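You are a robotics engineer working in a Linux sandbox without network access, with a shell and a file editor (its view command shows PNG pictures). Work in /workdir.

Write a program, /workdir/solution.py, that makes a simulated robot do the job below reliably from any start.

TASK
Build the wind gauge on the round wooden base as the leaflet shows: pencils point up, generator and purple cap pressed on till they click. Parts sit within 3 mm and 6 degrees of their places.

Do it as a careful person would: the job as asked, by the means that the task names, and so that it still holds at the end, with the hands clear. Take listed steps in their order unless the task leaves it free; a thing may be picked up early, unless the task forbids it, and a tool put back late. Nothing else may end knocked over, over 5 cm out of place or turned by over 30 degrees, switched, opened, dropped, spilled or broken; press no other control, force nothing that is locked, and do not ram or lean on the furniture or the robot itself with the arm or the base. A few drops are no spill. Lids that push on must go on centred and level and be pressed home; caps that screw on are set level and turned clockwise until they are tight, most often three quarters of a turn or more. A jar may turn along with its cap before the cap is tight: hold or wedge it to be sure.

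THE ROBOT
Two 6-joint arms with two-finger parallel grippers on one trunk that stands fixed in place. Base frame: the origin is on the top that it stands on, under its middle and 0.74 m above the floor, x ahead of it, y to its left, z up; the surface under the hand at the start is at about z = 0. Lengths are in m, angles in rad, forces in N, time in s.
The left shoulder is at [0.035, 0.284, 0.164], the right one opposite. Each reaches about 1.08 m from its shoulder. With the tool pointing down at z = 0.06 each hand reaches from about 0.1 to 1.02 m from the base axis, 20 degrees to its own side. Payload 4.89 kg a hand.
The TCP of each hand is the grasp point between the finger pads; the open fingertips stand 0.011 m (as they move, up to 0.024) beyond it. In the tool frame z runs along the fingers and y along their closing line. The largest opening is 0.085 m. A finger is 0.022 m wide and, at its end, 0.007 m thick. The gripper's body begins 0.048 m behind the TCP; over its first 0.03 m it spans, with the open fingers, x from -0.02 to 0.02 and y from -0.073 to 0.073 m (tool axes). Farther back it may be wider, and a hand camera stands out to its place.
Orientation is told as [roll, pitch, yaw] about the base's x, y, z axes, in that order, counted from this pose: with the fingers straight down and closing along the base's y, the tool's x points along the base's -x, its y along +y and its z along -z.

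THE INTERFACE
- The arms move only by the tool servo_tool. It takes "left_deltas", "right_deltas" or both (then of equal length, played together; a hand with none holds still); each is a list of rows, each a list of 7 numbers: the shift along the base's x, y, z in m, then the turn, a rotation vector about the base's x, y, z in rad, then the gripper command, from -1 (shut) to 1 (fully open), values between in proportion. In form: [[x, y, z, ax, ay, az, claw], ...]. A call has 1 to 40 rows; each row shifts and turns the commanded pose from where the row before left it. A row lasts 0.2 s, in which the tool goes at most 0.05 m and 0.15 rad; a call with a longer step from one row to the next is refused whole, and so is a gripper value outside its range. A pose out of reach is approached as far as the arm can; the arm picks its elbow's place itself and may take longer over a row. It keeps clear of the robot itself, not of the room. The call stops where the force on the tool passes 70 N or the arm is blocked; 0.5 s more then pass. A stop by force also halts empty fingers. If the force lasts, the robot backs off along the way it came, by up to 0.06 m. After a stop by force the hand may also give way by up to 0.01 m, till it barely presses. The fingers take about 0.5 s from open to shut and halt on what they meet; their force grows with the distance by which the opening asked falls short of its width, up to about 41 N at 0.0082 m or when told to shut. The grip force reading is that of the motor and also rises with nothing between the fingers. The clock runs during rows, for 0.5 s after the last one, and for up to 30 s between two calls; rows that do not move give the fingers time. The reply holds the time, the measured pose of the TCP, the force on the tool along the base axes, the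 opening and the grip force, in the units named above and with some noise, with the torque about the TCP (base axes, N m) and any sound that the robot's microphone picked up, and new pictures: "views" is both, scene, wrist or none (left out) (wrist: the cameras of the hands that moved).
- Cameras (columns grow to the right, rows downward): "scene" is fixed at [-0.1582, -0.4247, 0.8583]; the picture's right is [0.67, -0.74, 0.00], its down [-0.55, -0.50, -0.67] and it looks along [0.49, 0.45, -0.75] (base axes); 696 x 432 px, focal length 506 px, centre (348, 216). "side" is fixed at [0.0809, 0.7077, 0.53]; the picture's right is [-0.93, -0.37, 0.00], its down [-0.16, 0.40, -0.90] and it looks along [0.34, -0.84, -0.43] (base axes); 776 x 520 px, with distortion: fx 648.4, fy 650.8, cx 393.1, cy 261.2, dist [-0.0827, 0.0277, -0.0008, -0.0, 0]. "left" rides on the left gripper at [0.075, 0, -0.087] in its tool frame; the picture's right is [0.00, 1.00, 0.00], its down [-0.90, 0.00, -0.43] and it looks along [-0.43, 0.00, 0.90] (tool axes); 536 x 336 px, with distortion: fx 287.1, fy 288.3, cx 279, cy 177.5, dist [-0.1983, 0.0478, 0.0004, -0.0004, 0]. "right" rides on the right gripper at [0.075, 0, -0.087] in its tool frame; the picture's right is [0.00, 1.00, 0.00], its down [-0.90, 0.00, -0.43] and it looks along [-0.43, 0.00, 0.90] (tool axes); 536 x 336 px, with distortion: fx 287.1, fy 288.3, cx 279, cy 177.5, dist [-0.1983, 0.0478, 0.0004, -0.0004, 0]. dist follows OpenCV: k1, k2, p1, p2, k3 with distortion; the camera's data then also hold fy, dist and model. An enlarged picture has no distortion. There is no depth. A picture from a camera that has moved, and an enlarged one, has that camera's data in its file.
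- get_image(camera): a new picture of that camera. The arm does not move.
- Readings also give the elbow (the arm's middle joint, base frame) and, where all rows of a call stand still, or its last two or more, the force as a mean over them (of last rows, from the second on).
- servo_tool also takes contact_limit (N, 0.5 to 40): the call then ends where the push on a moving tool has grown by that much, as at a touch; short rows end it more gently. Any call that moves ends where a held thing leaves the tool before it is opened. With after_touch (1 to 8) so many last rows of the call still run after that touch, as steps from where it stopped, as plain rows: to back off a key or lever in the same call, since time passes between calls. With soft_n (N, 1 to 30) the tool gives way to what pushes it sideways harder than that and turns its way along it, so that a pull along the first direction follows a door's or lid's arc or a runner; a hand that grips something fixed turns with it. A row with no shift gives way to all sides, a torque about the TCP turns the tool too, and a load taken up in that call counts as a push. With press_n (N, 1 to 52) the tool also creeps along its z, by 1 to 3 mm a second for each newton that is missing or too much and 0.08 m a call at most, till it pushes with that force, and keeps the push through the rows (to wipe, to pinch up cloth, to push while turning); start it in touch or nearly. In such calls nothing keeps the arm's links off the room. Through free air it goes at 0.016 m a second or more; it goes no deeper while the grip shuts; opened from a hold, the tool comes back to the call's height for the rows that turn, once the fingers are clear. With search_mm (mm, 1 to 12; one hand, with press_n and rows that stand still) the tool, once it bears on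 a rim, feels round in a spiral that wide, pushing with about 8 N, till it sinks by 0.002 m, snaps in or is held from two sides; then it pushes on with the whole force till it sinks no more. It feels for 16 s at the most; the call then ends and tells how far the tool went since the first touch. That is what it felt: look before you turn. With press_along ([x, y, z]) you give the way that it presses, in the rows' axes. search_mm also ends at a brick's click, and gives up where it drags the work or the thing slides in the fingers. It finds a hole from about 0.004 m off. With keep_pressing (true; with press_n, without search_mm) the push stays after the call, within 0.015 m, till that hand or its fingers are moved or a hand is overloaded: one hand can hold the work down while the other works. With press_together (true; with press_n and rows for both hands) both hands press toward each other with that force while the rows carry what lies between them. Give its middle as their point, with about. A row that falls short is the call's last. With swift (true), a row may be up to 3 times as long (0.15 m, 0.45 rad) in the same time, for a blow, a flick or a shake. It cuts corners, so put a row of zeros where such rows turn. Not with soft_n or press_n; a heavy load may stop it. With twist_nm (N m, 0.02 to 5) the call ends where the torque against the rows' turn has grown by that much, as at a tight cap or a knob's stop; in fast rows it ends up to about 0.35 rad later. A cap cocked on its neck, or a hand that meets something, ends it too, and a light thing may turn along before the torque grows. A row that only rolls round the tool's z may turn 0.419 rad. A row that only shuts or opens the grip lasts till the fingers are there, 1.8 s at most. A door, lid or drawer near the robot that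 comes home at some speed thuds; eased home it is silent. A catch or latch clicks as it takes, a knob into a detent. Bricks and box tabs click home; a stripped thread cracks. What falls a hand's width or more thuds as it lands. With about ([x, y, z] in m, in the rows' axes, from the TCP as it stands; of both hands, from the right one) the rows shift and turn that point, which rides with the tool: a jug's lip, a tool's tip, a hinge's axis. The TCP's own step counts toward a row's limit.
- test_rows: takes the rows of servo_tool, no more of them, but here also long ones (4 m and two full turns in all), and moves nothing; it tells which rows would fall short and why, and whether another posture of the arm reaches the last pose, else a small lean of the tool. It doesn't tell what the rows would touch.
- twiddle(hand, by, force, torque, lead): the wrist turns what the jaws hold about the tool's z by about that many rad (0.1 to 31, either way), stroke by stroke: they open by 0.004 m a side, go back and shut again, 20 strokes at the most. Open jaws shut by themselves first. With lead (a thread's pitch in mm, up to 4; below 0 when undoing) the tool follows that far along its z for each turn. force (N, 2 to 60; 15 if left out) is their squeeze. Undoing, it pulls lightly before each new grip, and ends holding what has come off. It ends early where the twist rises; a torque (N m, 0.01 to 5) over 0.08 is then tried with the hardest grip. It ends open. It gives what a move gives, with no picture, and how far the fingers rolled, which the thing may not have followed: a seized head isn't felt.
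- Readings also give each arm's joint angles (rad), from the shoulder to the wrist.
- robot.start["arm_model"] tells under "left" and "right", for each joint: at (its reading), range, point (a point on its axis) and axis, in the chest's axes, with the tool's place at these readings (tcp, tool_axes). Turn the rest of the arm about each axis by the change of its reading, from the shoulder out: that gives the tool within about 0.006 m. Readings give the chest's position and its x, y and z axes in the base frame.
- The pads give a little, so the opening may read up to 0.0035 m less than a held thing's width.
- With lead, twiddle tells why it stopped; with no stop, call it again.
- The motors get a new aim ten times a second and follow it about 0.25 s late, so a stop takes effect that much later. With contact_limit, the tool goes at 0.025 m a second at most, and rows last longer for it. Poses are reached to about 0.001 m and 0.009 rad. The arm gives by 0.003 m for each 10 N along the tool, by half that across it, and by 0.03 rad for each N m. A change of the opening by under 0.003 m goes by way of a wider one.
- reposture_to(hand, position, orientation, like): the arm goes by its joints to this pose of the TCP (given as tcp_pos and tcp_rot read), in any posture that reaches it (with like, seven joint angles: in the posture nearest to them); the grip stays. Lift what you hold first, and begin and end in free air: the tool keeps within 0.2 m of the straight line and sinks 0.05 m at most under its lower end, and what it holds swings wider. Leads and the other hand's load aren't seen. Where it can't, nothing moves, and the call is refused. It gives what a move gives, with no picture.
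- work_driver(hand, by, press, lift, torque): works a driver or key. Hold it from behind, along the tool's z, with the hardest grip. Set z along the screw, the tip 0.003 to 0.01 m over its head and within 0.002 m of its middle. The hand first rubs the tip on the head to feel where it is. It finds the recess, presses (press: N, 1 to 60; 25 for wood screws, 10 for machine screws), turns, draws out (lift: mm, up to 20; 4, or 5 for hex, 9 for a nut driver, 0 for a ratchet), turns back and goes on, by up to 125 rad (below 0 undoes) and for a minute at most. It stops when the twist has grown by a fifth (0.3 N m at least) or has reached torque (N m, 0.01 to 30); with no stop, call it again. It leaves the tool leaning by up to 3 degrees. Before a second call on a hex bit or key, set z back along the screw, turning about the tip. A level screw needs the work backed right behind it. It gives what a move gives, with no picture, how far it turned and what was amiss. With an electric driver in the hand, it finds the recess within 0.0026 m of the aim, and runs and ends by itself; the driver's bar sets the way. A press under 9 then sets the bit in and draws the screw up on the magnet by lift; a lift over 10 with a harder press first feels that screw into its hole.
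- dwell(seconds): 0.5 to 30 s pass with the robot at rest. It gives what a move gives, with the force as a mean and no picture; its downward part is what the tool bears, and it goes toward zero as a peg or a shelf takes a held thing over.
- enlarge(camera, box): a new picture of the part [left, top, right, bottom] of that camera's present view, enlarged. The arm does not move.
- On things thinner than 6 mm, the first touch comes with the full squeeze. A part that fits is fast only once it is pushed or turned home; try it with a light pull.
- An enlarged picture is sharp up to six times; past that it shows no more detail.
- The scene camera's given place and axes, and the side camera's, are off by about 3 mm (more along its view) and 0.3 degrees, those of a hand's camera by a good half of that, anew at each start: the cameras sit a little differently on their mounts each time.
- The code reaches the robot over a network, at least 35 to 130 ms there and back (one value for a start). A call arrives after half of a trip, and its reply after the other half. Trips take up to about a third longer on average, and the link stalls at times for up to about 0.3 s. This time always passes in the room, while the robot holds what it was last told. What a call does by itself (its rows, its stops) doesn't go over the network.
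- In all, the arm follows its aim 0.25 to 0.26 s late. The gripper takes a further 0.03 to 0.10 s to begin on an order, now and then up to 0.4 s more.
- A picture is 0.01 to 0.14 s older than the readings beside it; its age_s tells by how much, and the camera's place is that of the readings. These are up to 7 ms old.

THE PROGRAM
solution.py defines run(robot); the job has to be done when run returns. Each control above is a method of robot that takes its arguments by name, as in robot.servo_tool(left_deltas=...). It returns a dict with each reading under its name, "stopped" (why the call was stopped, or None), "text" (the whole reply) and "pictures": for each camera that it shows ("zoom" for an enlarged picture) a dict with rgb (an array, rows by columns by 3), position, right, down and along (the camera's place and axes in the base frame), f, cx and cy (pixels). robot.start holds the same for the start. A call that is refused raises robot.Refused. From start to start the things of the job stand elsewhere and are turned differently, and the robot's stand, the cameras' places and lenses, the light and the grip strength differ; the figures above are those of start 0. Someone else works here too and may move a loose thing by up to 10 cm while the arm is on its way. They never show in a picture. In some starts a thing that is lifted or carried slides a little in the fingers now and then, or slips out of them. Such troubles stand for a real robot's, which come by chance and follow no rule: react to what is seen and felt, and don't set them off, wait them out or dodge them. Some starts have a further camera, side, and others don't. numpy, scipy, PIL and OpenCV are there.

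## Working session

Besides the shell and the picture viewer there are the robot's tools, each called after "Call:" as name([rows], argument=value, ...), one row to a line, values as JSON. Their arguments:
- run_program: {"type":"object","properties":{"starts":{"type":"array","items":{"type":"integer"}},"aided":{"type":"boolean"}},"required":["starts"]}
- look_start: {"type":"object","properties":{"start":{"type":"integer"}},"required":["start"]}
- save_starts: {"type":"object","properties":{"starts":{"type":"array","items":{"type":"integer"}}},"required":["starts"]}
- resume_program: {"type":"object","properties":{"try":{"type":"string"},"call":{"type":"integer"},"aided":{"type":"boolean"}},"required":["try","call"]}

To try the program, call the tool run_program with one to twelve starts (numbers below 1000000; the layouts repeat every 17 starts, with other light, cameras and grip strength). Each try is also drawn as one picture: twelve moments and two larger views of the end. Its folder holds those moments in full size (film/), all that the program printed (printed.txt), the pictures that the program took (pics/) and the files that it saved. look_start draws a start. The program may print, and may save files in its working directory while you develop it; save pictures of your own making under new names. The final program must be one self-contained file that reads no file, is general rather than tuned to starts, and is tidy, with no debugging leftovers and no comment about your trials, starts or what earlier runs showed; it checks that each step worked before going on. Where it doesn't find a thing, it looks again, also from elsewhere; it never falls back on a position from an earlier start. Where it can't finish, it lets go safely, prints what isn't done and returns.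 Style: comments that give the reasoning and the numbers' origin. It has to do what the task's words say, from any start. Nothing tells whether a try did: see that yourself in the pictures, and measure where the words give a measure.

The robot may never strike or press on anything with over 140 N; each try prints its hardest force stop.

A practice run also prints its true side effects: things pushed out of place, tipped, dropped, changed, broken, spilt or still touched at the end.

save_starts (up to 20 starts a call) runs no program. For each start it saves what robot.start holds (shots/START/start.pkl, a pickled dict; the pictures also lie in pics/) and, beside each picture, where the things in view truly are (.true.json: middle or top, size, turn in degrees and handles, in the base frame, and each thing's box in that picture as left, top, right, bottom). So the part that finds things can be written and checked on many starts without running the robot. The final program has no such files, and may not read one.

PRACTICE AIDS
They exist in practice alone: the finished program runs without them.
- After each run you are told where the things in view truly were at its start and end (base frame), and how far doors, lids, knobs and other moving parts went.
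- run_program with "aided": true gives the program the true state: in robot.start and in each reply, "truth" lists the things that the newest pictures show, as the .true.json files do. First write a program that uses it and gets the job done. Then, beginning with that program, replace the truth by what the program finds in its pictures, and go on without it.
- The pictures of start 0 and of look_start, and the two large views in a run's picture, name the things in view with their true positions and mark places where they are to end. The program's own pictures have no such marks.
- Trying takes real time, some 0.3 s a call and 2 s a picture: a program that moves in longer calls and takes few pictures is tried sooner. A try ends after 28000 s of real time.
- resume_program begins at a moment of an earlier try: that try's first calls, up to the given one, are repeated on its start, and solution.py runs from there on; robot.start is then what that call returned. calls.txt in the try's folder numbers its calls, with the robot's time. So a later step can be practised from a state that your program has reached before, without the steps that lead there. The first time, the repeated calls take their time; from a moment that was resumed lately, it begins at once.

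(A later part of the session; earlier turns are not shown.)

View /workdir/pics/scenes0.png

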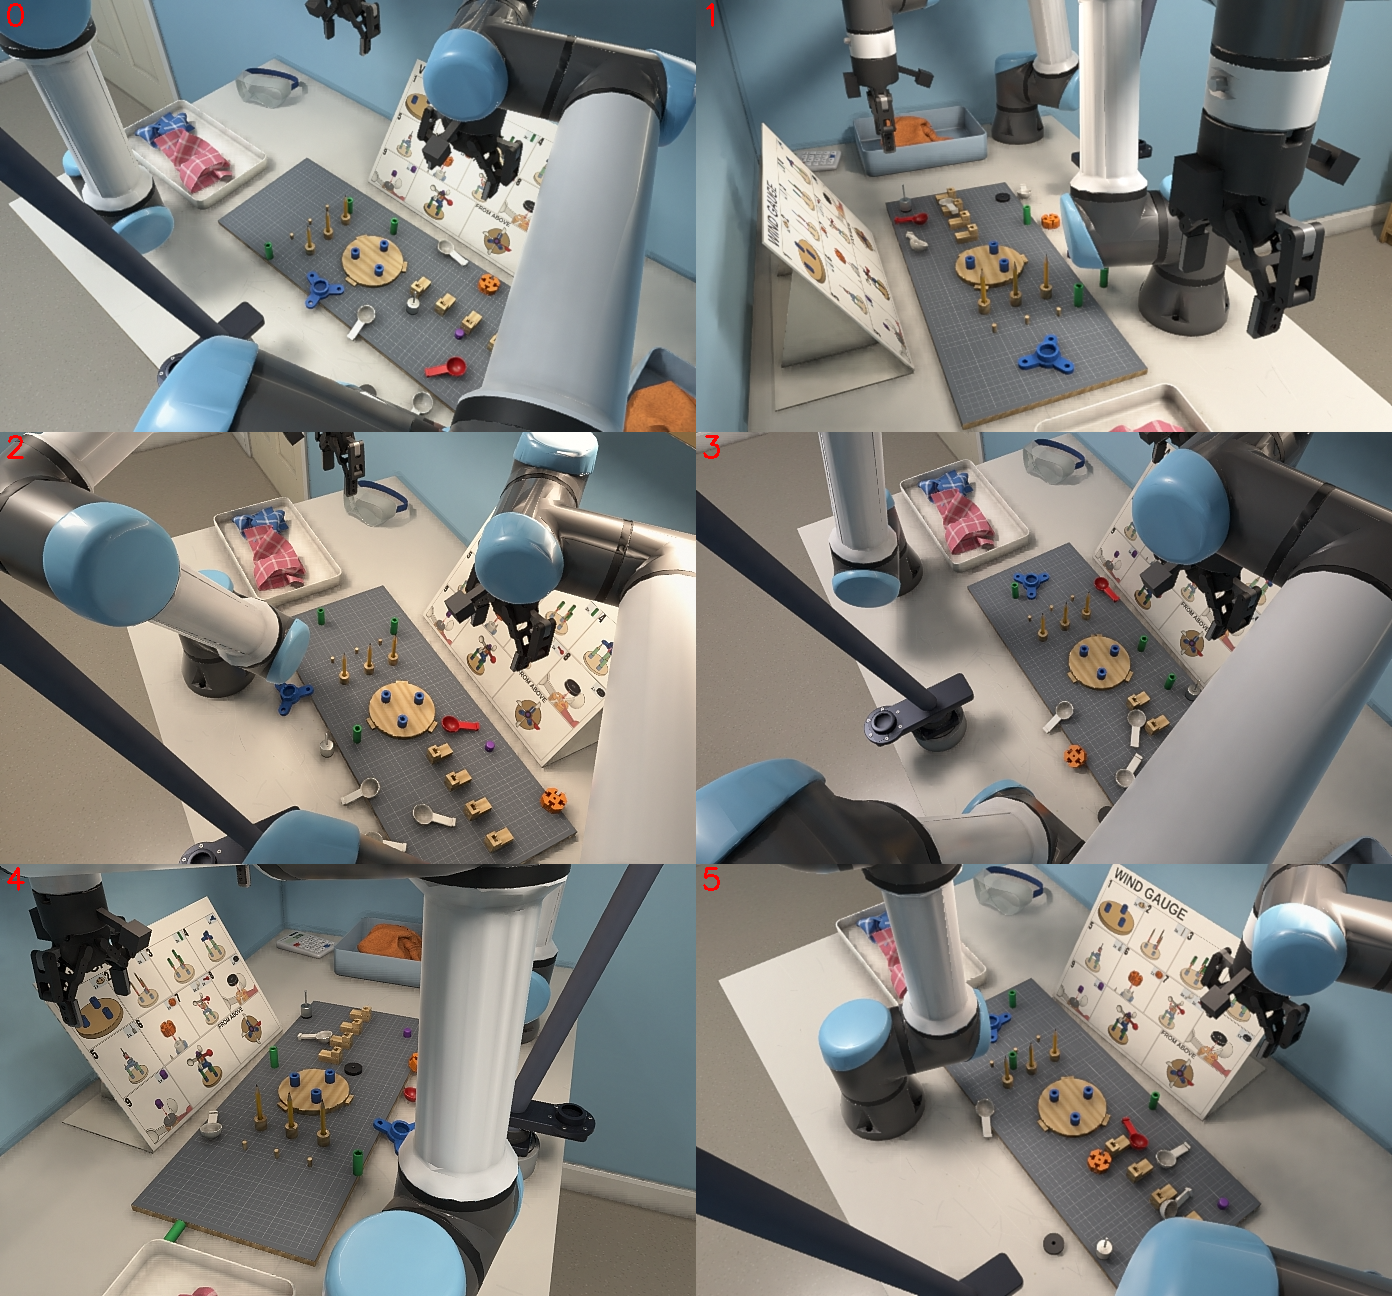

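```bash
mkdir -p /workdir/dev; cd /workdir; cat > dev/base.py <<'E'
import numpy as np, cv2, pickle, math
from scipy.spatial.transform import Rotation as Rot
R0=np.diag([-1.,1,-1])
def rpy2R(rpy): return Rot.from_euler('xyz',rpy).as_matrix()@R0
class H:
    def __init__(s,robot):
        s.r=robot; s.last=robot.start; s.claw={'left':1.,'right':1.}
    def pose(s,h): return np.array(s.last[h+'_tcp_pos']),rpy2R(s.last[h+'_tcp_rot'])
    def go(s,h,p,R=None,claw=None,step=0.04,**kw):
        p0,Ra=s.pose(h)
        if R is None: R=Ra
        if claw is not None: s.claw[h]=claw
        d=np.array(p)-p0; w=Rot.from_matrix(R@Ra.T).as_rotvec()
        n=max(1,int(np.ceil(max(np.linalg.norm(d)/step,np.linalg.norm(w)/0.14))))
        rows=[list(map(float,[*(d/n),*(w/n),s.claw[h]]))]*n
        for i in range(0,n,40):
            s.last=s.r.servo_tool(**{h+'_deltas':rows[i:i+40]},**kw)
        if s.last['stopped']: print('STOP',s.last['stopped'])
        return s.last
def save(name,pic):
    cv2.imwrite(name+'.png',np.ascontiguousarray(pic['rgb'][:,:,::-1]))
    pickle.dump(pic,open(name+'.pkl','wb'))
E
cat dev/base.py > solution.py; cat >> solution.py <<'E'
def run(robot):
    h=H(robot)
    print(robot.start.get('truth'))
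    h.go('left',[0.4,0.45,0.35])
    r=h.go('right',[0.38,-0.03,0.26],rpy2R([0,-0.45,0]))
    print(r['text'])
    p=robot.get_image(camera='right')
    print(p['text'], p.keys())
    save('leaf',p['pictures']['right'])
    for i,b in enumerate([[100,0,460,226],[100,20,280,133],[280,20,460,133],[100,120,280,233],[280,120,460,233]]):
        z=robot.enlarge(camera='right',box=b)
        print({k:(v if k!='rgb' else v.shape) for k,v in z['pictures']['zoom'].items()}, z.get('time'))
        save('z%d'%i,z['pictures']['zoom'])
E
```

```text
(no output)
```

Call:
run_program(starts=[0], aided=true)

```text
start 0: the program ran to its end; ended at 4 s after 8 calls; force stops 0; side effects: none; picture: runs/003_start0/film.png
truly, at the start (base frame, m): half pencil middle [0.27, 0.07, 0.056], turned -90.0 degrees; spacer sleeve middle [0.205, 0.123, 0.032], turned 16.0 degrees; half pencil middle [0.325, 0.07, 0.056], turned -70.0 degrees; spacer sleeve middle [0.408, 0.084, 0.032], turned -20.0 degrees; half pencil middle [0.38, 0.07, 0.056], turned -50.0 degrees; spacer sleeve middle [0.427, -0.027, 0.032], turned -112.0 degrees; tower deck middle [0.206, -0.015, 0.022], turned 102.0 degrees; rotor hub middle [0.442, -0.253, 0.021], turned 98.0 degrees; wind scoop middle [0.241, -0.291, 0.019], turned -40.0 degrees; wind scoop middle [0.213, -0.121, 0.016], turned 4.0 degrees; wind scoop middle [0.152, -0.294, 0.007], turned 1.0 degrees; wind scoop middle [0.458, -0.156, 0.019], turned 87.0 degrees; locking disc middle [0.12, -0.213, 0.004], turned -59.0 degrees; small generator middle [0.301, -0.173, 0.043], turned -163.0 degrees; spindle cap middle [0.314, -0.27, 0.02], turned 68.0 degrees; tower base middle [0.335, -0.045, 0.028], turned -90.0 degrees
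truly, at the end (base frame, m): half pencil middle [0.27, 0.07, 0.056], turned -90.0 degrees; spacer sleeve middle [0.205, 0.123, 0.032], turned 16.0 degrees; half pencil middle [0.325, 0.07, 0.056], turned -70.0 degrees; spacer sleeve middle [0.408, 0.084, 0.032], turned -20.0 degrees; half pencil middle [0.38, 0.07, 0.056], turned -50.0 degrees; spacer sleeve middle [0.427, -0.027, 0.032], turned -112.0 degrees; tower deck middle [0.206, -0.015, 0.022], turned 102.0 degrees; rotor hub middle [0.442, -0.253, 0.021], turned 98.0 degrees; wind scoop middle [0.241, -0.291, 0.019], turned -40.0 degrees; wind scoop middle [0.213, -0.121, 0.016], turned 4.0 degrees; wind scoop middle [0.152, -0.294, 0.007], turned 1.0 degrees; wind scoop middle [0.458, -0.156, 0.019], turned 87.0 degrees; locking disc middle [0.12, -0.213, 0.004], turned -59.0 degrees; small generator middle [0.301, -0.173, 0.043], turned -163.0 degrees; spindle cap middle [0.314, -0.27, 0.02], turned 68.0 degrees; tower base middle [0.335, -0.045, 0.028], turned -90.0 degrees
me': 'spindle cap', 'centre': [0.314, -0.27, 0.02], 'size': [0.016, 0.016, 0.015], 'yaw': 68.0, 'tilt': 0, 'foot_top_z': [0.012, 0.027]}, {'name': 'tower base', 'centre': [0.335, -0.045, 0.028], 'size': [0.124, 0.124, 0.032], 'yaw': -90.0, 'tilt': 0, 'foot_top_z': [0.012, 0.044]}]
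time: 3.8
left_tcp_pos: [0.3984, 0.4498, 0.3518]
left_tcp_rot: [0.0, 0.002, 0.0]
left_ft_force: [0.6, 0.1, 0.2]
left_wrist_torque: [-0.01, 0.0, 0.01]
left_opening: 0.085
left_gripper_force: 0.1
left_joint angles: [-0.492, -0.429, 0.0, 1.89, 1.459, 1.571, -0.494]
left_elbow: [-0.0916, 0.3319, 0.5504]
right_tcp_pos: [0.3798, -0.0301, 0.2641]
right_tcp_rot: [-0.002, -0.442, -0.003]
right_ft_force: [-0.3, 0.4, 0.9]
right_wrist_torque: [-0.03, 0.02, -0.03]
right_opening: 0.0851
right_gripper_force: 0.1
right_joint angles: [0.761, -0.086, 0.0, 2.012, 2.255, 1.873, 0.714]
right_elbow: [0.0288, -0.4411, 0.5858]
right joints allow a turn about the tool's z of: [2.269, -3.665]
the left wrist leant on something, up to 11 N
chest position: [0.0, 0.0, 0.164]
chest axes: [[1.0, 0.0, -0.0001], [0.0, 1.0, 0.0], [0.0001, 0.0, 1.0]]
taken dict_keys(['stopped', 'text', 'taken', 'truth', 'pictures'])
{'position': array([ 0.2751, -0.0305,  0.3098]), 'right': array([0.0032, 1.    , 0.0013]), 'down': array([ 0.631 , -0.003 ,  0.7757]), 'along': array([ 0.7757, -0.0017, -0.631 ]), 'f': 358.8, 'cx': 265.7, 'cy': 264.6, 'age_s': 0.033, 'rgb': (332, 536, 3)} None
{'position': array([ 0.2748, -0.0304,  0.3093]), 'right': array([3.7e-03, 1.0e+00, 9.0e-04]), 'down': array([ 0.6276, -0.003 ,  0.7785]), 'along': array([ 0.7785, -0.0023, -0.6276]), 'f': 686.8, 'cx': 516.5, 'cy': 438.4, 'age_s': 0.046, 'rgb': (332, 536, 3)} None
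{'position': array([ 0.2743, -0.0301,  0.3086]), 'right': array([ 3.4e-03,  1.0e+00, -5.0e-04]), 'down': array([ 0.6234, -0.0018,  0.782 ]), 'along': array([ 0.7819, -0.003 , -0.6234]), 'f': 683.0, 'cx': 14.1, 'cy': 437.8, 'age_s': 0.049, 'rgb': (332, 536, 3)} None
{'position': array([ 0.2744, -0.0301,  0.3085]), 'right': array([ 3.8e-03,  1.0e+00, -4.0e-04]), 'down': array([ 0.6221, -0.0021,  0.783 ]), 'along': array([ 0.783 , -0.0033, -0.6221]), 'f': 771.9, 'cx': 530.8, 'cy': 169.0, 'age_s': 0.039, 'rgb': (332, 536, 3)} None
{'position': array([ 0.2744, -0.0301,  0.3084]), 'right': array([ 3.8e-03,  1.0e+00, -5.0e-04]), 'down': array([ 0.6221, -0.002 ,  0.783 ]), 'along': array([ 0.783 , -0.0033, -0.6221]), 'f': 768.5, 'cx': -0.5, 'cy': 169.2, 'age_s': 0.042, 'rgb': (332, 536, 3)} None
```

```bash
cd /workdir; ls -R runs/003_start0; cat runs/003_start0/calls.txt
```

```text
runs/003_start0:
calls.txt
film
film.png
leaf.pkl
leaf.png
pics
printed.txt
solution.py
z0.pkl
z0.png
z1.pkl
z1.png
z2.pkl
z2.png
z3.pkl
z3.png
z4.pkl
z4.png

runs/003_start0/film:
00_0s.png
01_0s.png
02_0s.png
03_0s.png
04_0s.png
05_0s.png
06_4s.png
07_4s.png
08_4s.png
09_4s.png
10_4s.png
11_4s.png

runs/003_start0/pics:
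000_left.json
000_left.png
000_right.json
000_right.png
000_scene.json
000_scene.png
000_side.json
000_side.png
003_right.json
003_right.png
004_zoom.json
004_zoom.png
005_zoom.json
005_zoom.png
006_zoom.json
006_zoom.png
007_zoom.json
007_zoom.png
008_zoom.json
008_zoom.png
1 2.2 s servo_tool
2 3.8 s servo_tool
3 3.8 s get_image
4 3.9 s enlarge
5 4.0 s enlarge
6 4.0 s enlarge
7 4.1 s enlarge
8 4.2 s enlarge
```

View /workdir/runs/003_start0/film.png

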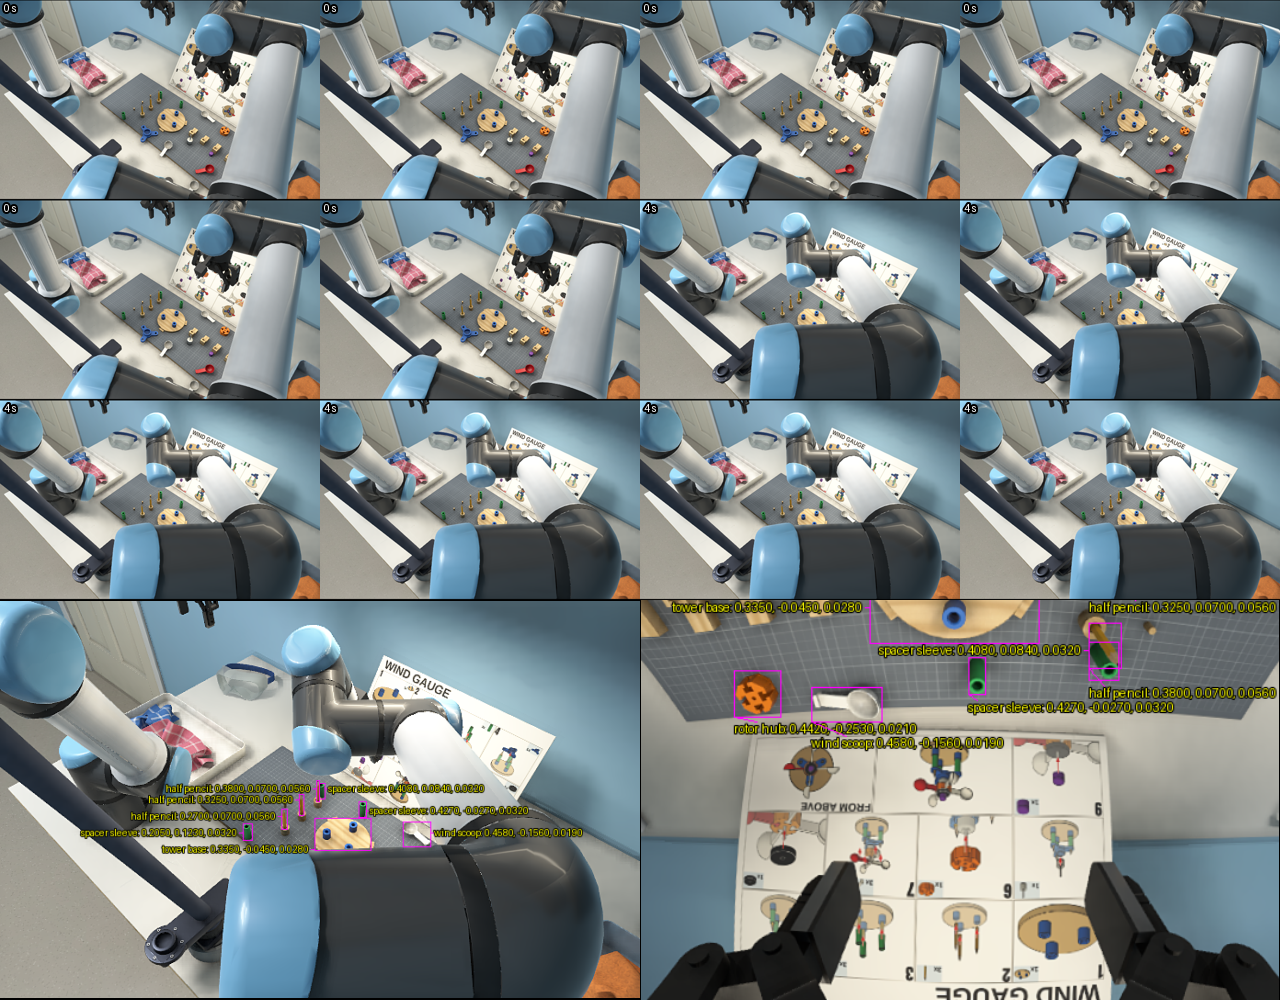

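```bash
cd /workdir; cat >> dev/base.py <<'E'
def project(pic,P):
    P=np.atleast_2d(P)-pic['position']
    x,y,z=P@pic['right'],P@pic['down'],P@pic['along']
    x=x/z;y=y/z
    if 'dist' in pic:
        k1,k2,p1,p2,k3=pic['dist']; r2=x*x+y*y; g=1+k1*r2+k2*r2*r2+k3*r2**3
        x,y=x*g+2*p1*x*y+p2*(r2+2*x*x), y*g+p1*(r2+2*y*y)+2*p2*x*y
    return np.stack([pic['cx']+pic['f']*x,pic['cy']+pic.get('fy',pic['f'])*y],1)
E
cat dev/base.py > solution.py; cat >> solution.py <<'E'
def run(robot):
    h=H(robot)
    r=h.go('left',[0.55,0.55,0.35]); print(r['text'][-200:])
    r=h.go('right',[0.40,-0.05,0.24],rpy2R([0,-0.85,0]))
    r=robot.dwell(seconds=1)
    print(r['text'][-200:])
    p=robot.get_image(camera='right')
    save('leaf',p['pictures']['right'])
    k=0
    for j in range(3):
      for i in range(3):
        b=[100+i*115,10+j*75,100+i*115+140,10+j*75+88]
        z=robot.enlarge(camera='right',box=b)
        save('z%d'%k,z['pictures']['zoom']); k+=1
E
```

```text
(no output)
```

Call:
run_program(starts=[0])

```text
start 0: the program ran to its end; ended at 7 s after 13 calls; force stops 0; side effects: none; picture: runs/004_start0/film.png
truly, at the start (base frame, m): half pencil middle [0.27, 0.07, 0.056], turned -90.0 degrees; spacer sleeve middle [0.205, 0.123, 0.032], turned 16.0 degrees; half pencil middle [0.325, 0.07, 0.056], turned -70.0 degrees; spacer sleeve middle [0.408, 0.084, 0.032], turned -20.0 degrees; half pencil middle [0.38, 0.07, 0.056], turned -50.0 degrees; spacer sleeve middle [0.427, -0.027, 0.032], turned -112.0 degrees; tower deck middle [0.206, -0.015, 0.022], turned 102.0 degrees; rotor hub middle [0.442, -0.253, 0.021], turned 98.0 degrees; wind scoop middle [0.241, -0.291, 0.019], turned -40.0 degrees; wind scoop middle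 [0.213, -0.121, 0.016], turned 4.0 degrees; wind scoop middle [0.152, -0.294, 0.007], turned 1.0 degrees; wind scoop middle [0.458, -0.156, 0.019], turned 87.0 degrees; locking disc middle [0.12, -0.213, 0.004], turned -59.0 degrees; small generator middle [0.301, -0.173, 0.043], turned -163.0 degrees; spindle cap middle [0.314, -0.27, 0.02], turned 68.0 degrees; tower base middle [0.335, -0.045, 0.028], turned -90.0 degrees
truly, at the end (base frame, m): half pencil middle [0.27, 0.07, 0.056], turned -90.0 degrees; spacer sleeve middle [0.205, 0.123, 0.032], turned 16.0 degrees; half pencil middle [0.325, 0.07, 0.056], turned -70.0 degrees; spacer sleeve middle [0.408, 0.084, 0.032], turned -20.0 degrees; half pencil middle [0.38, 0.07, 0.056], turned -50.0 degrees; spacer sleeve middle [0.427, -0.027, 0.032], turned -112.0 degrees; tower deck middle [0.206, -0.015, 0.022], turned 102.0 degrees; rotor hub middle [0.442, -0.253, 0.021], turned 98.0 degrees; wind scoop middle [0.241, -0.291, 0.019], turned -40.0 degrees; wind scoop middle [0.213, -0.121, 0.016], turned 4.0 degrees; wind scoop middle [0.152, -0.294, 0.007], turned 1.0 degrees; wind scoop middle [0.458, -0.156, 0.019], turned 87.0 degrees; locking disc middle [0.12, -0.213, 0.004], turned -59.0 degrees; small generator middle [0.301, -0.173, 0.043], turned -163.0 degrees; spindle cap middle [0.314, -0.27, 0.02], turned 68.0 degrees; tower base middle [0.335, -0.045, 0.028], turned -90.0 degrees
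bow: [-0.0917, -0.4624, 0.5589]
left joints allow a turn about the tool's z of: [2.443, -3.491]
chest position: [0.0, 0.0, 0.164]
chest axes: [[1.0, 0.0001, 0.0], [-0.0001, 1.0, 0.0], [0.0, 0.0, 1.0]]
ht_joint angles: [0.827, -0.01, 0.0, 2.267, 2.913, 2.161, 0.62]
right_elbow: [0.0524, -0.4189, 0.5892]
chest position: [0.0, 0.0, 0.164]
chest axes: [[1.0, 0.0, 0.0], [0.0, 1.0, 0.0], [0.0, 0.0, 1.0]]
```

```bash
cd /workdir; python3 -c "
import cv2,numpy as np
ims=[cv2.imread(f'runs/004_start0/z{k}.png')[::-1,::-1] for k in range(8,-1,-1)]
h=min(i.shape[0] for i in ims); w=min(i.shape[1] for i in ims)
ims=[i[:h,:w] for i in ims]
cv2.imwrite('pics/leaf.png',np.vstack([np.hstack(ims[i:i+3]) for i in (0,3,6)]))
"
```

```text
(no output)
```

View /workdir/pics/leaf.png

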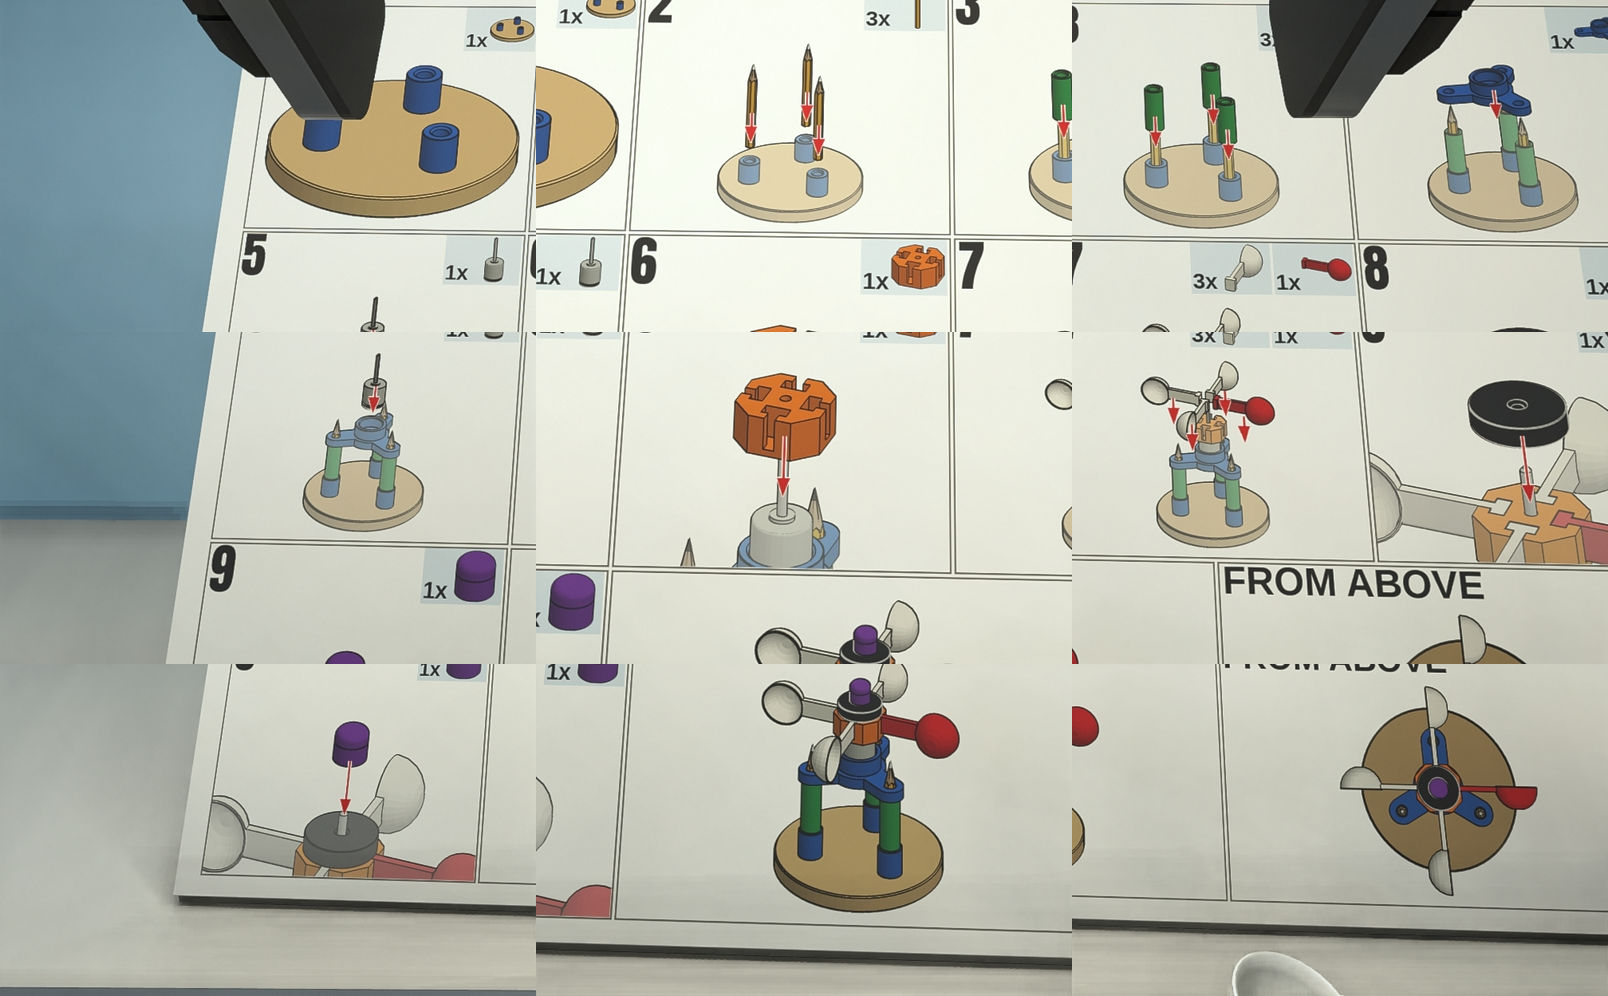

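```bash
cd /workdir; cat >> dev/base.py <<'E'
CAMP=np.array([0.075,0,-0.087]); CAMA=np.array([-0.431,0,0.9023])
def lookpose(T,dist,yaw,tilt):
    """camera looks at T from the direction tilt off vertical; the target lies 12 degrees above picture centre"""
    off=math.radians(25.5-12)
    R=rpy2R([0,-(tilt-off),yaw])
    d=R@np.array([-math.sin(off),0,math.cos(off)])
    return np.array(T)-dist*d-R@CAMP,R
def campic(h,hand):
    p,R=h.pose(hand); c=dict(h.r.start['pictures'][hand])
    c['position']=p+R@CAMP; c['right']=R@[0,1,0]; c['down']=R@[-0.9023,0,-0.431]; c['along']=R@CAMA
    return c
def zoom(h,hand,T,size):
    c=campic(h,hand); u,v=project(c,T)[0]
    w=max(45,size/2*c['f']/((np.array(T)-c['position'])@c['along'])); hh=w*336/536
    b=[int(max(0,u-w)),int(max(0,v-hh)),int(min(536,u+w)),int(min(336,v+hh))]
    return h.r.enlarge(camera=hand,box=b)['pictures']['zoom']
E
cat dev/base.py > solution.py; cat >> solution.py <<'E'
def run(robot):
    h=H(robot)
    h.go('left',[0.55,0.6,0.35])
    T={'base':([0.335,-0.045,0.03],0.2),'sock':([0.37,-0.045,0.04],0.06),'pen':([0.325,0.07,0.055],0.17),'sleeve':([0.427,-0.027,0.035],0.08),'deck':([0.206,-0.015,0.022],0.15),
       'hub':([0.442,-0.253,0.021],0.08),'scoop':([0.241,-0.291,0.022],0.12),'gen':([0.301,-0.173,0.043],0.12),'cap':([0.314,-0.27,0.02],0.06),'stand':([0.355,-0.20,0.025],0.1),'disc':([0.12,-0.213,0.004],0.07)}
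    for n,(t,sz) in T.items():
        views=[(0,0),(0.0,0.75)] if t[0]>0.3 else [(0,0),(1.2,0.7)]
        if n=='disc': views=[(1.57,0.0)]
        for k,(yaw,tilt) in enumerate(views):
            p,R=lookpose(t,0.26,yaw,tilt)
            h.go('right',p,R); h.last=robot.dwell(seconds=0.5)
            if 'leant' in h.last['text']: print(n,k,h.last['text'][-250:])
            save(f'{n}{k}',zoom(h,'right',t,sz))
E
```

```text
(no output)
```

Call:
run_program(starts=[0], aided=true)

```text
start 0: the program ran to its end; ended at 69 s after 64 calls; force stops 0; side effects: none; picture: runs/005_start0/film.png
truly, at the start (base frame, m): half pencil middle [0.27, 0.07, 0.056], turned -90.0 degrees; spacer sleeve middle [0.205, 0.123, 0.032], turned 16.0 degrees; half pencil middle [0.325, 0.07, 0.056], turned -70.0 degrees; spacer sleeve middle [0.408, 0.084, 0.032], turned -20.0 degrees; half pencil middle [0.38, 0.07, 0.056], turned -50.0 degrees; spacer sleeve middle [0.427, -0.027, 0.032], turned -112.0 degrees; tower deck middle [0.206, -0.015, 0.022], turned 102.0 degrees; rotor hub middle [0.442, -0.253, 0.021], turned 98.0 degrees; wind scoop middle [0.241, -0.291, 0.019], turned -40.0 degrees; wind scoop middle [0.213, -0.121, 0.016], turned 4.0 degrees; wind scoop middle [0.152, -0.294, 0.007], turned 1.0 degrees; wind scoop middle [0.458, -0.156, 0.019], turned 87.0 degrees; locking disc middle [0.12, -0.213, 0.004], turned -59.0 degrees; small generator middle [0.301, -0.173, 0.043], turned -163.0 degrees; spindle cap middle [0.314, -0.27, 0.02], turned 68.0 degrees; tower base middle [0.335, -0.045, 0.028], turned -90.0 degrees
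truly, at the end (base frame, m): half pencil middle [0.27, 0.07, 0.056], turned -90.0 degrees; spacer sleeve middle [0.205, 0.123, 0.032], turned 16.0 degrees; half pencil middle [0.325, 0.07, 0.056], turned -70.0 degrees; spacer sleeve middle [0.408, 0.084, 0.032], turned -20.0 degrees; half pencil middle [0.38, 0.07, 0.056], turned -50.0 degrees; spacer sleeve middle [0.427, -0.027, 0.032], turned -112.0 degrees; tower deck middle [0.206, -0.015, 0.022], turned 102.0 degrees; rotor hub middle [0.442, -0.253, 0.021], turned 98.0 degrees; wind scoop middle [0.241, -0.291, 0.019], turned -40.0 degrees; wind scoop middle [0.213, -0.121, 0.016], turned 4.0 degrees; wind scoop middle [0.152, -0.294, 0.007], turned 1.0 degrees; wind scoop middle [0.458, -0.156, 0.019], turned 87.0 degrees; locking disc middle [0.12, -0.213, 0.004], turned -59.0 degrees; small generator middle [0.301, -0.173, 0.043], turned -163.0 degrees; spindle cap middle [0.314, -0.27, 0.02], turned 68.0 degrees; tower base middle [0.335, -0.045, 0.028], turned -90.0 degrees
```

```bash
cd /workdir; cat > dev/sheet.py <<'E'
import sys,cv2,numpy as np,os
def sheet(files,out,cols=3,w=536,h=336):
    ims=[]
    for f in files:
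        i=cv2.imread(f) if isinstance(f,str) else f
        s=min(w/i.shape[1],h/i.shape[0]); 
        if abs(s-1)>0.02: i=cv2.resize(i,None,fx=s,fy=s,interpolation=cv2.INTER_AREA if s<1 else cv2.INTER_CUBIC)
        c=np.zeros((h,w,3),np.uint8); i=i[:h,:w]; c[:i.shape[0],:i.shape[1]]=i
        if isinstance(f,str): cv2.putText(c,os.path.basename(f)[:-4],(3,14),0,0.5,(0,255,255),1)
        ims.append(c)
    while len(ims)%cols: ims.append(np.zeros((h,w,3),np.uint8))
    cv2.imwrite(out,np.vstack([np.hstack(ims[i:i+cols]) for i in range(0,len(ims),cols)]))
if __name__=='__main__':
    sheet(sys.argv[3:],sys.argv[1],int(sys.argv[2]))
E
R=runs/005_start0; python3 dev/sheet.py pics/a.png 3 $R/{base0,base1,sock0,sock1,pen0,pen1,sleeve0,sleeve1,deck0}.png;  python3 dev/sheet.py pics/b.png 3 $R/{deck1,hub0,hub1,scoop0,scoop1,gen0,gen1,cap0,cap1,stand0,stand1,disc0}.png
```

```text
(no output)
```

View /workdir/pics/a.png

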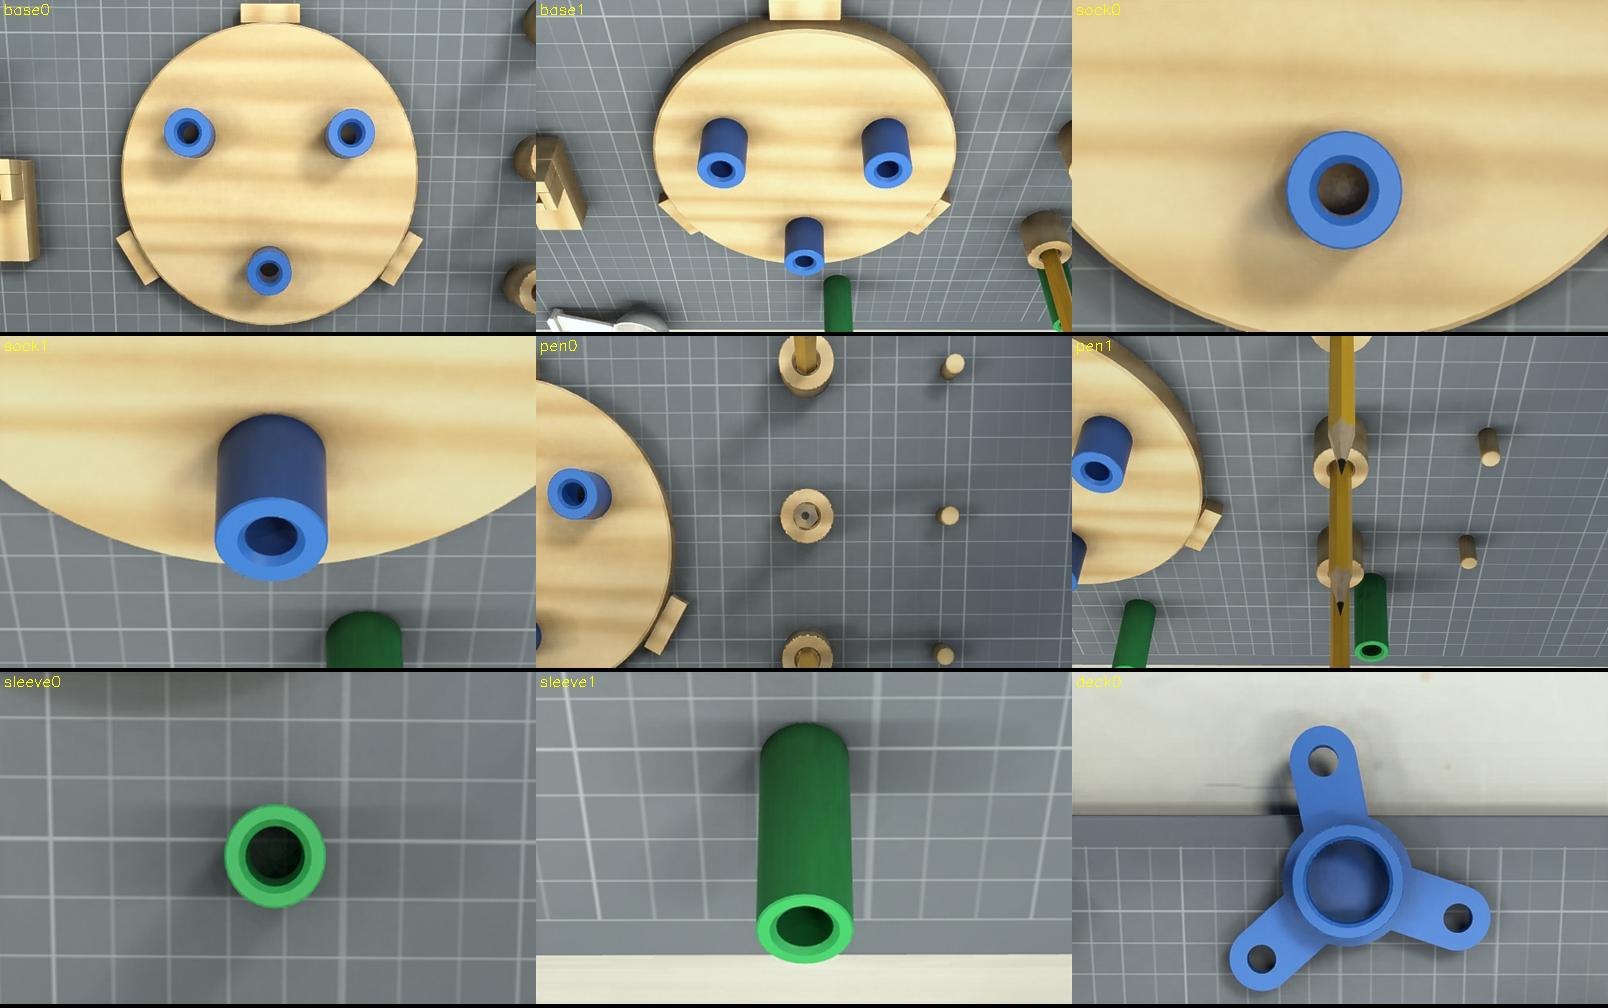

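View /workdir/pics/b.png

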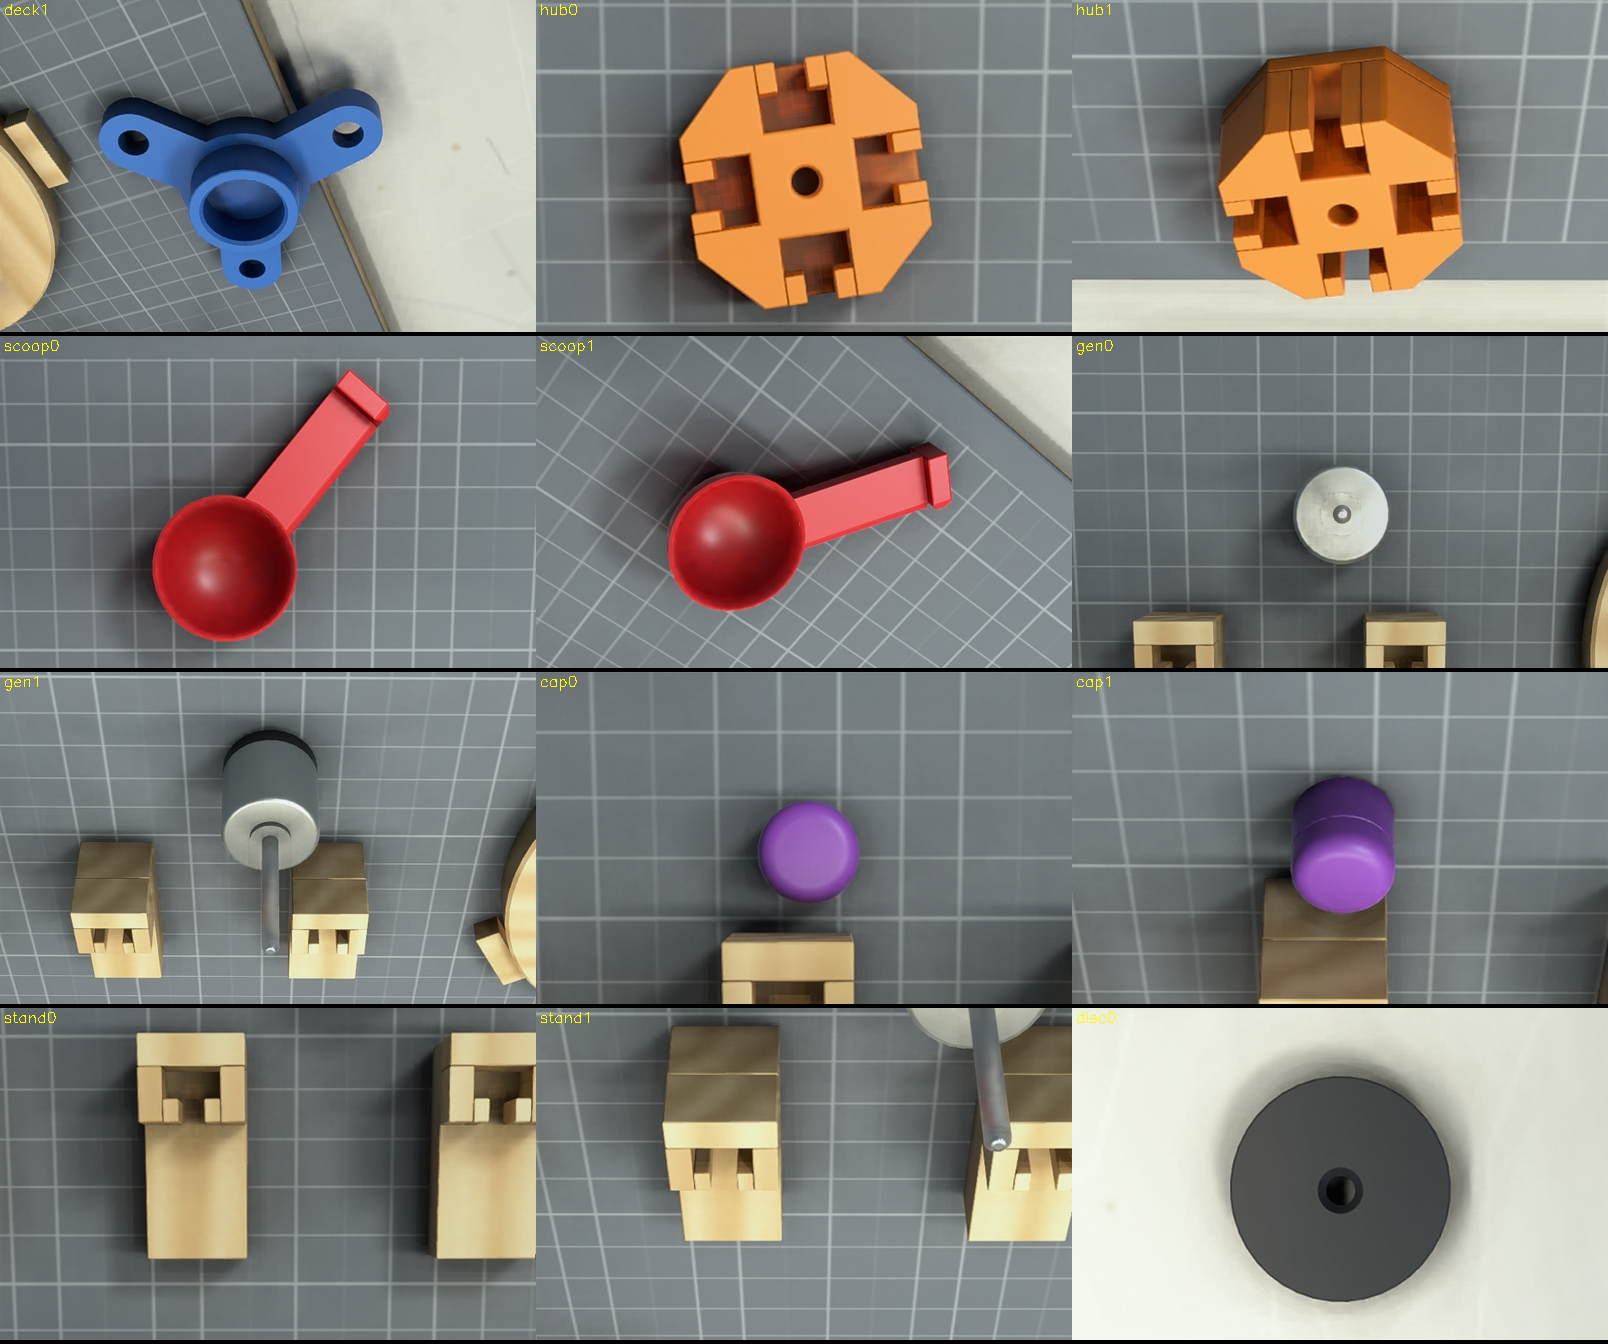

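```bash
cd /workdir; cat > dev/meas.py <<'E'
import sys; sys.path.insert(0,'/workdir/dev')
from base import *
from sheet import sheet
def ortho(pic,c,ex,ey,half,n=660,grid=0.005):
    c=np.array(c,float);ex=np.array(ex,float);ey=np.array(ey,float)
    t=(np.arange(n)-(n-1)/2)/n*2*half
    P=c+t[None,:,None]*ex-t[:,None,None]*ey
    uv=project(pic,P.reshape(-1,3)).reshape(n,n,2).astype(np.float32)
    im=cv2.remap(pic['rgb'][:,:,::-1].copy(),uv[...,0],uv[...,1],cv2.INTER_CUBIC)
    if grid:
      k=int(half/grid)
      o=im.copy()
      for i in range(-k,k+1):
        p=int(round(i*grid/(2*half)*n+(n-1)/2))
        cv2.line(o,(p,0),(p,n),(255,255,0),1);cv2.line(o,(0,p),(n,p),(255,255,0),1)
      im=cv2.addWeighted(im,0.7,o,0.3,0)
      for i in range(-k,k+1):
        p=int(round(i*grid/(2*half)*n+(n-1)/2))
        cv2.putText(im,'%d'%round(i*grid*1000),(p+1,10),0,0.35,(0,255,255),1);cv2.putText(im,'%d'%round(-i*grid*1000),(0,p-1),0,0.35,(0,255,255),1)
    return im
def L(f): return pickle.load(open(f+'.pkl','rb'))
def ax(deg): a=math.radians(deg); return np.array([math.cos(a),math.sin(a),0]),np.array([-math.sin(a),math.cos(a),0])
E
python3 - <<'E'
import sys; sys.path.insert(0,'/workdir/dev')
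from meas import *
R='runs/005_start0/'
ims=[ortho(L(R+'hub0'),[0.442,-0.253,0.029],*ax(98),0.022),
 ortho(L(R+'scoop0'),[0.241,-0.291,0.025],*ax(-40),0.044),
 ortho(L(R+'deck0'),[0.206,-0.015,0.020],*ax(102),0.055),
 ortho(L(R+'base0'),[0.335,-0.045,0.044],*ax(-90),0.055)]
sheet(ims,'pics/a.png',2,660,660)
E
```

```text
(no output)
```

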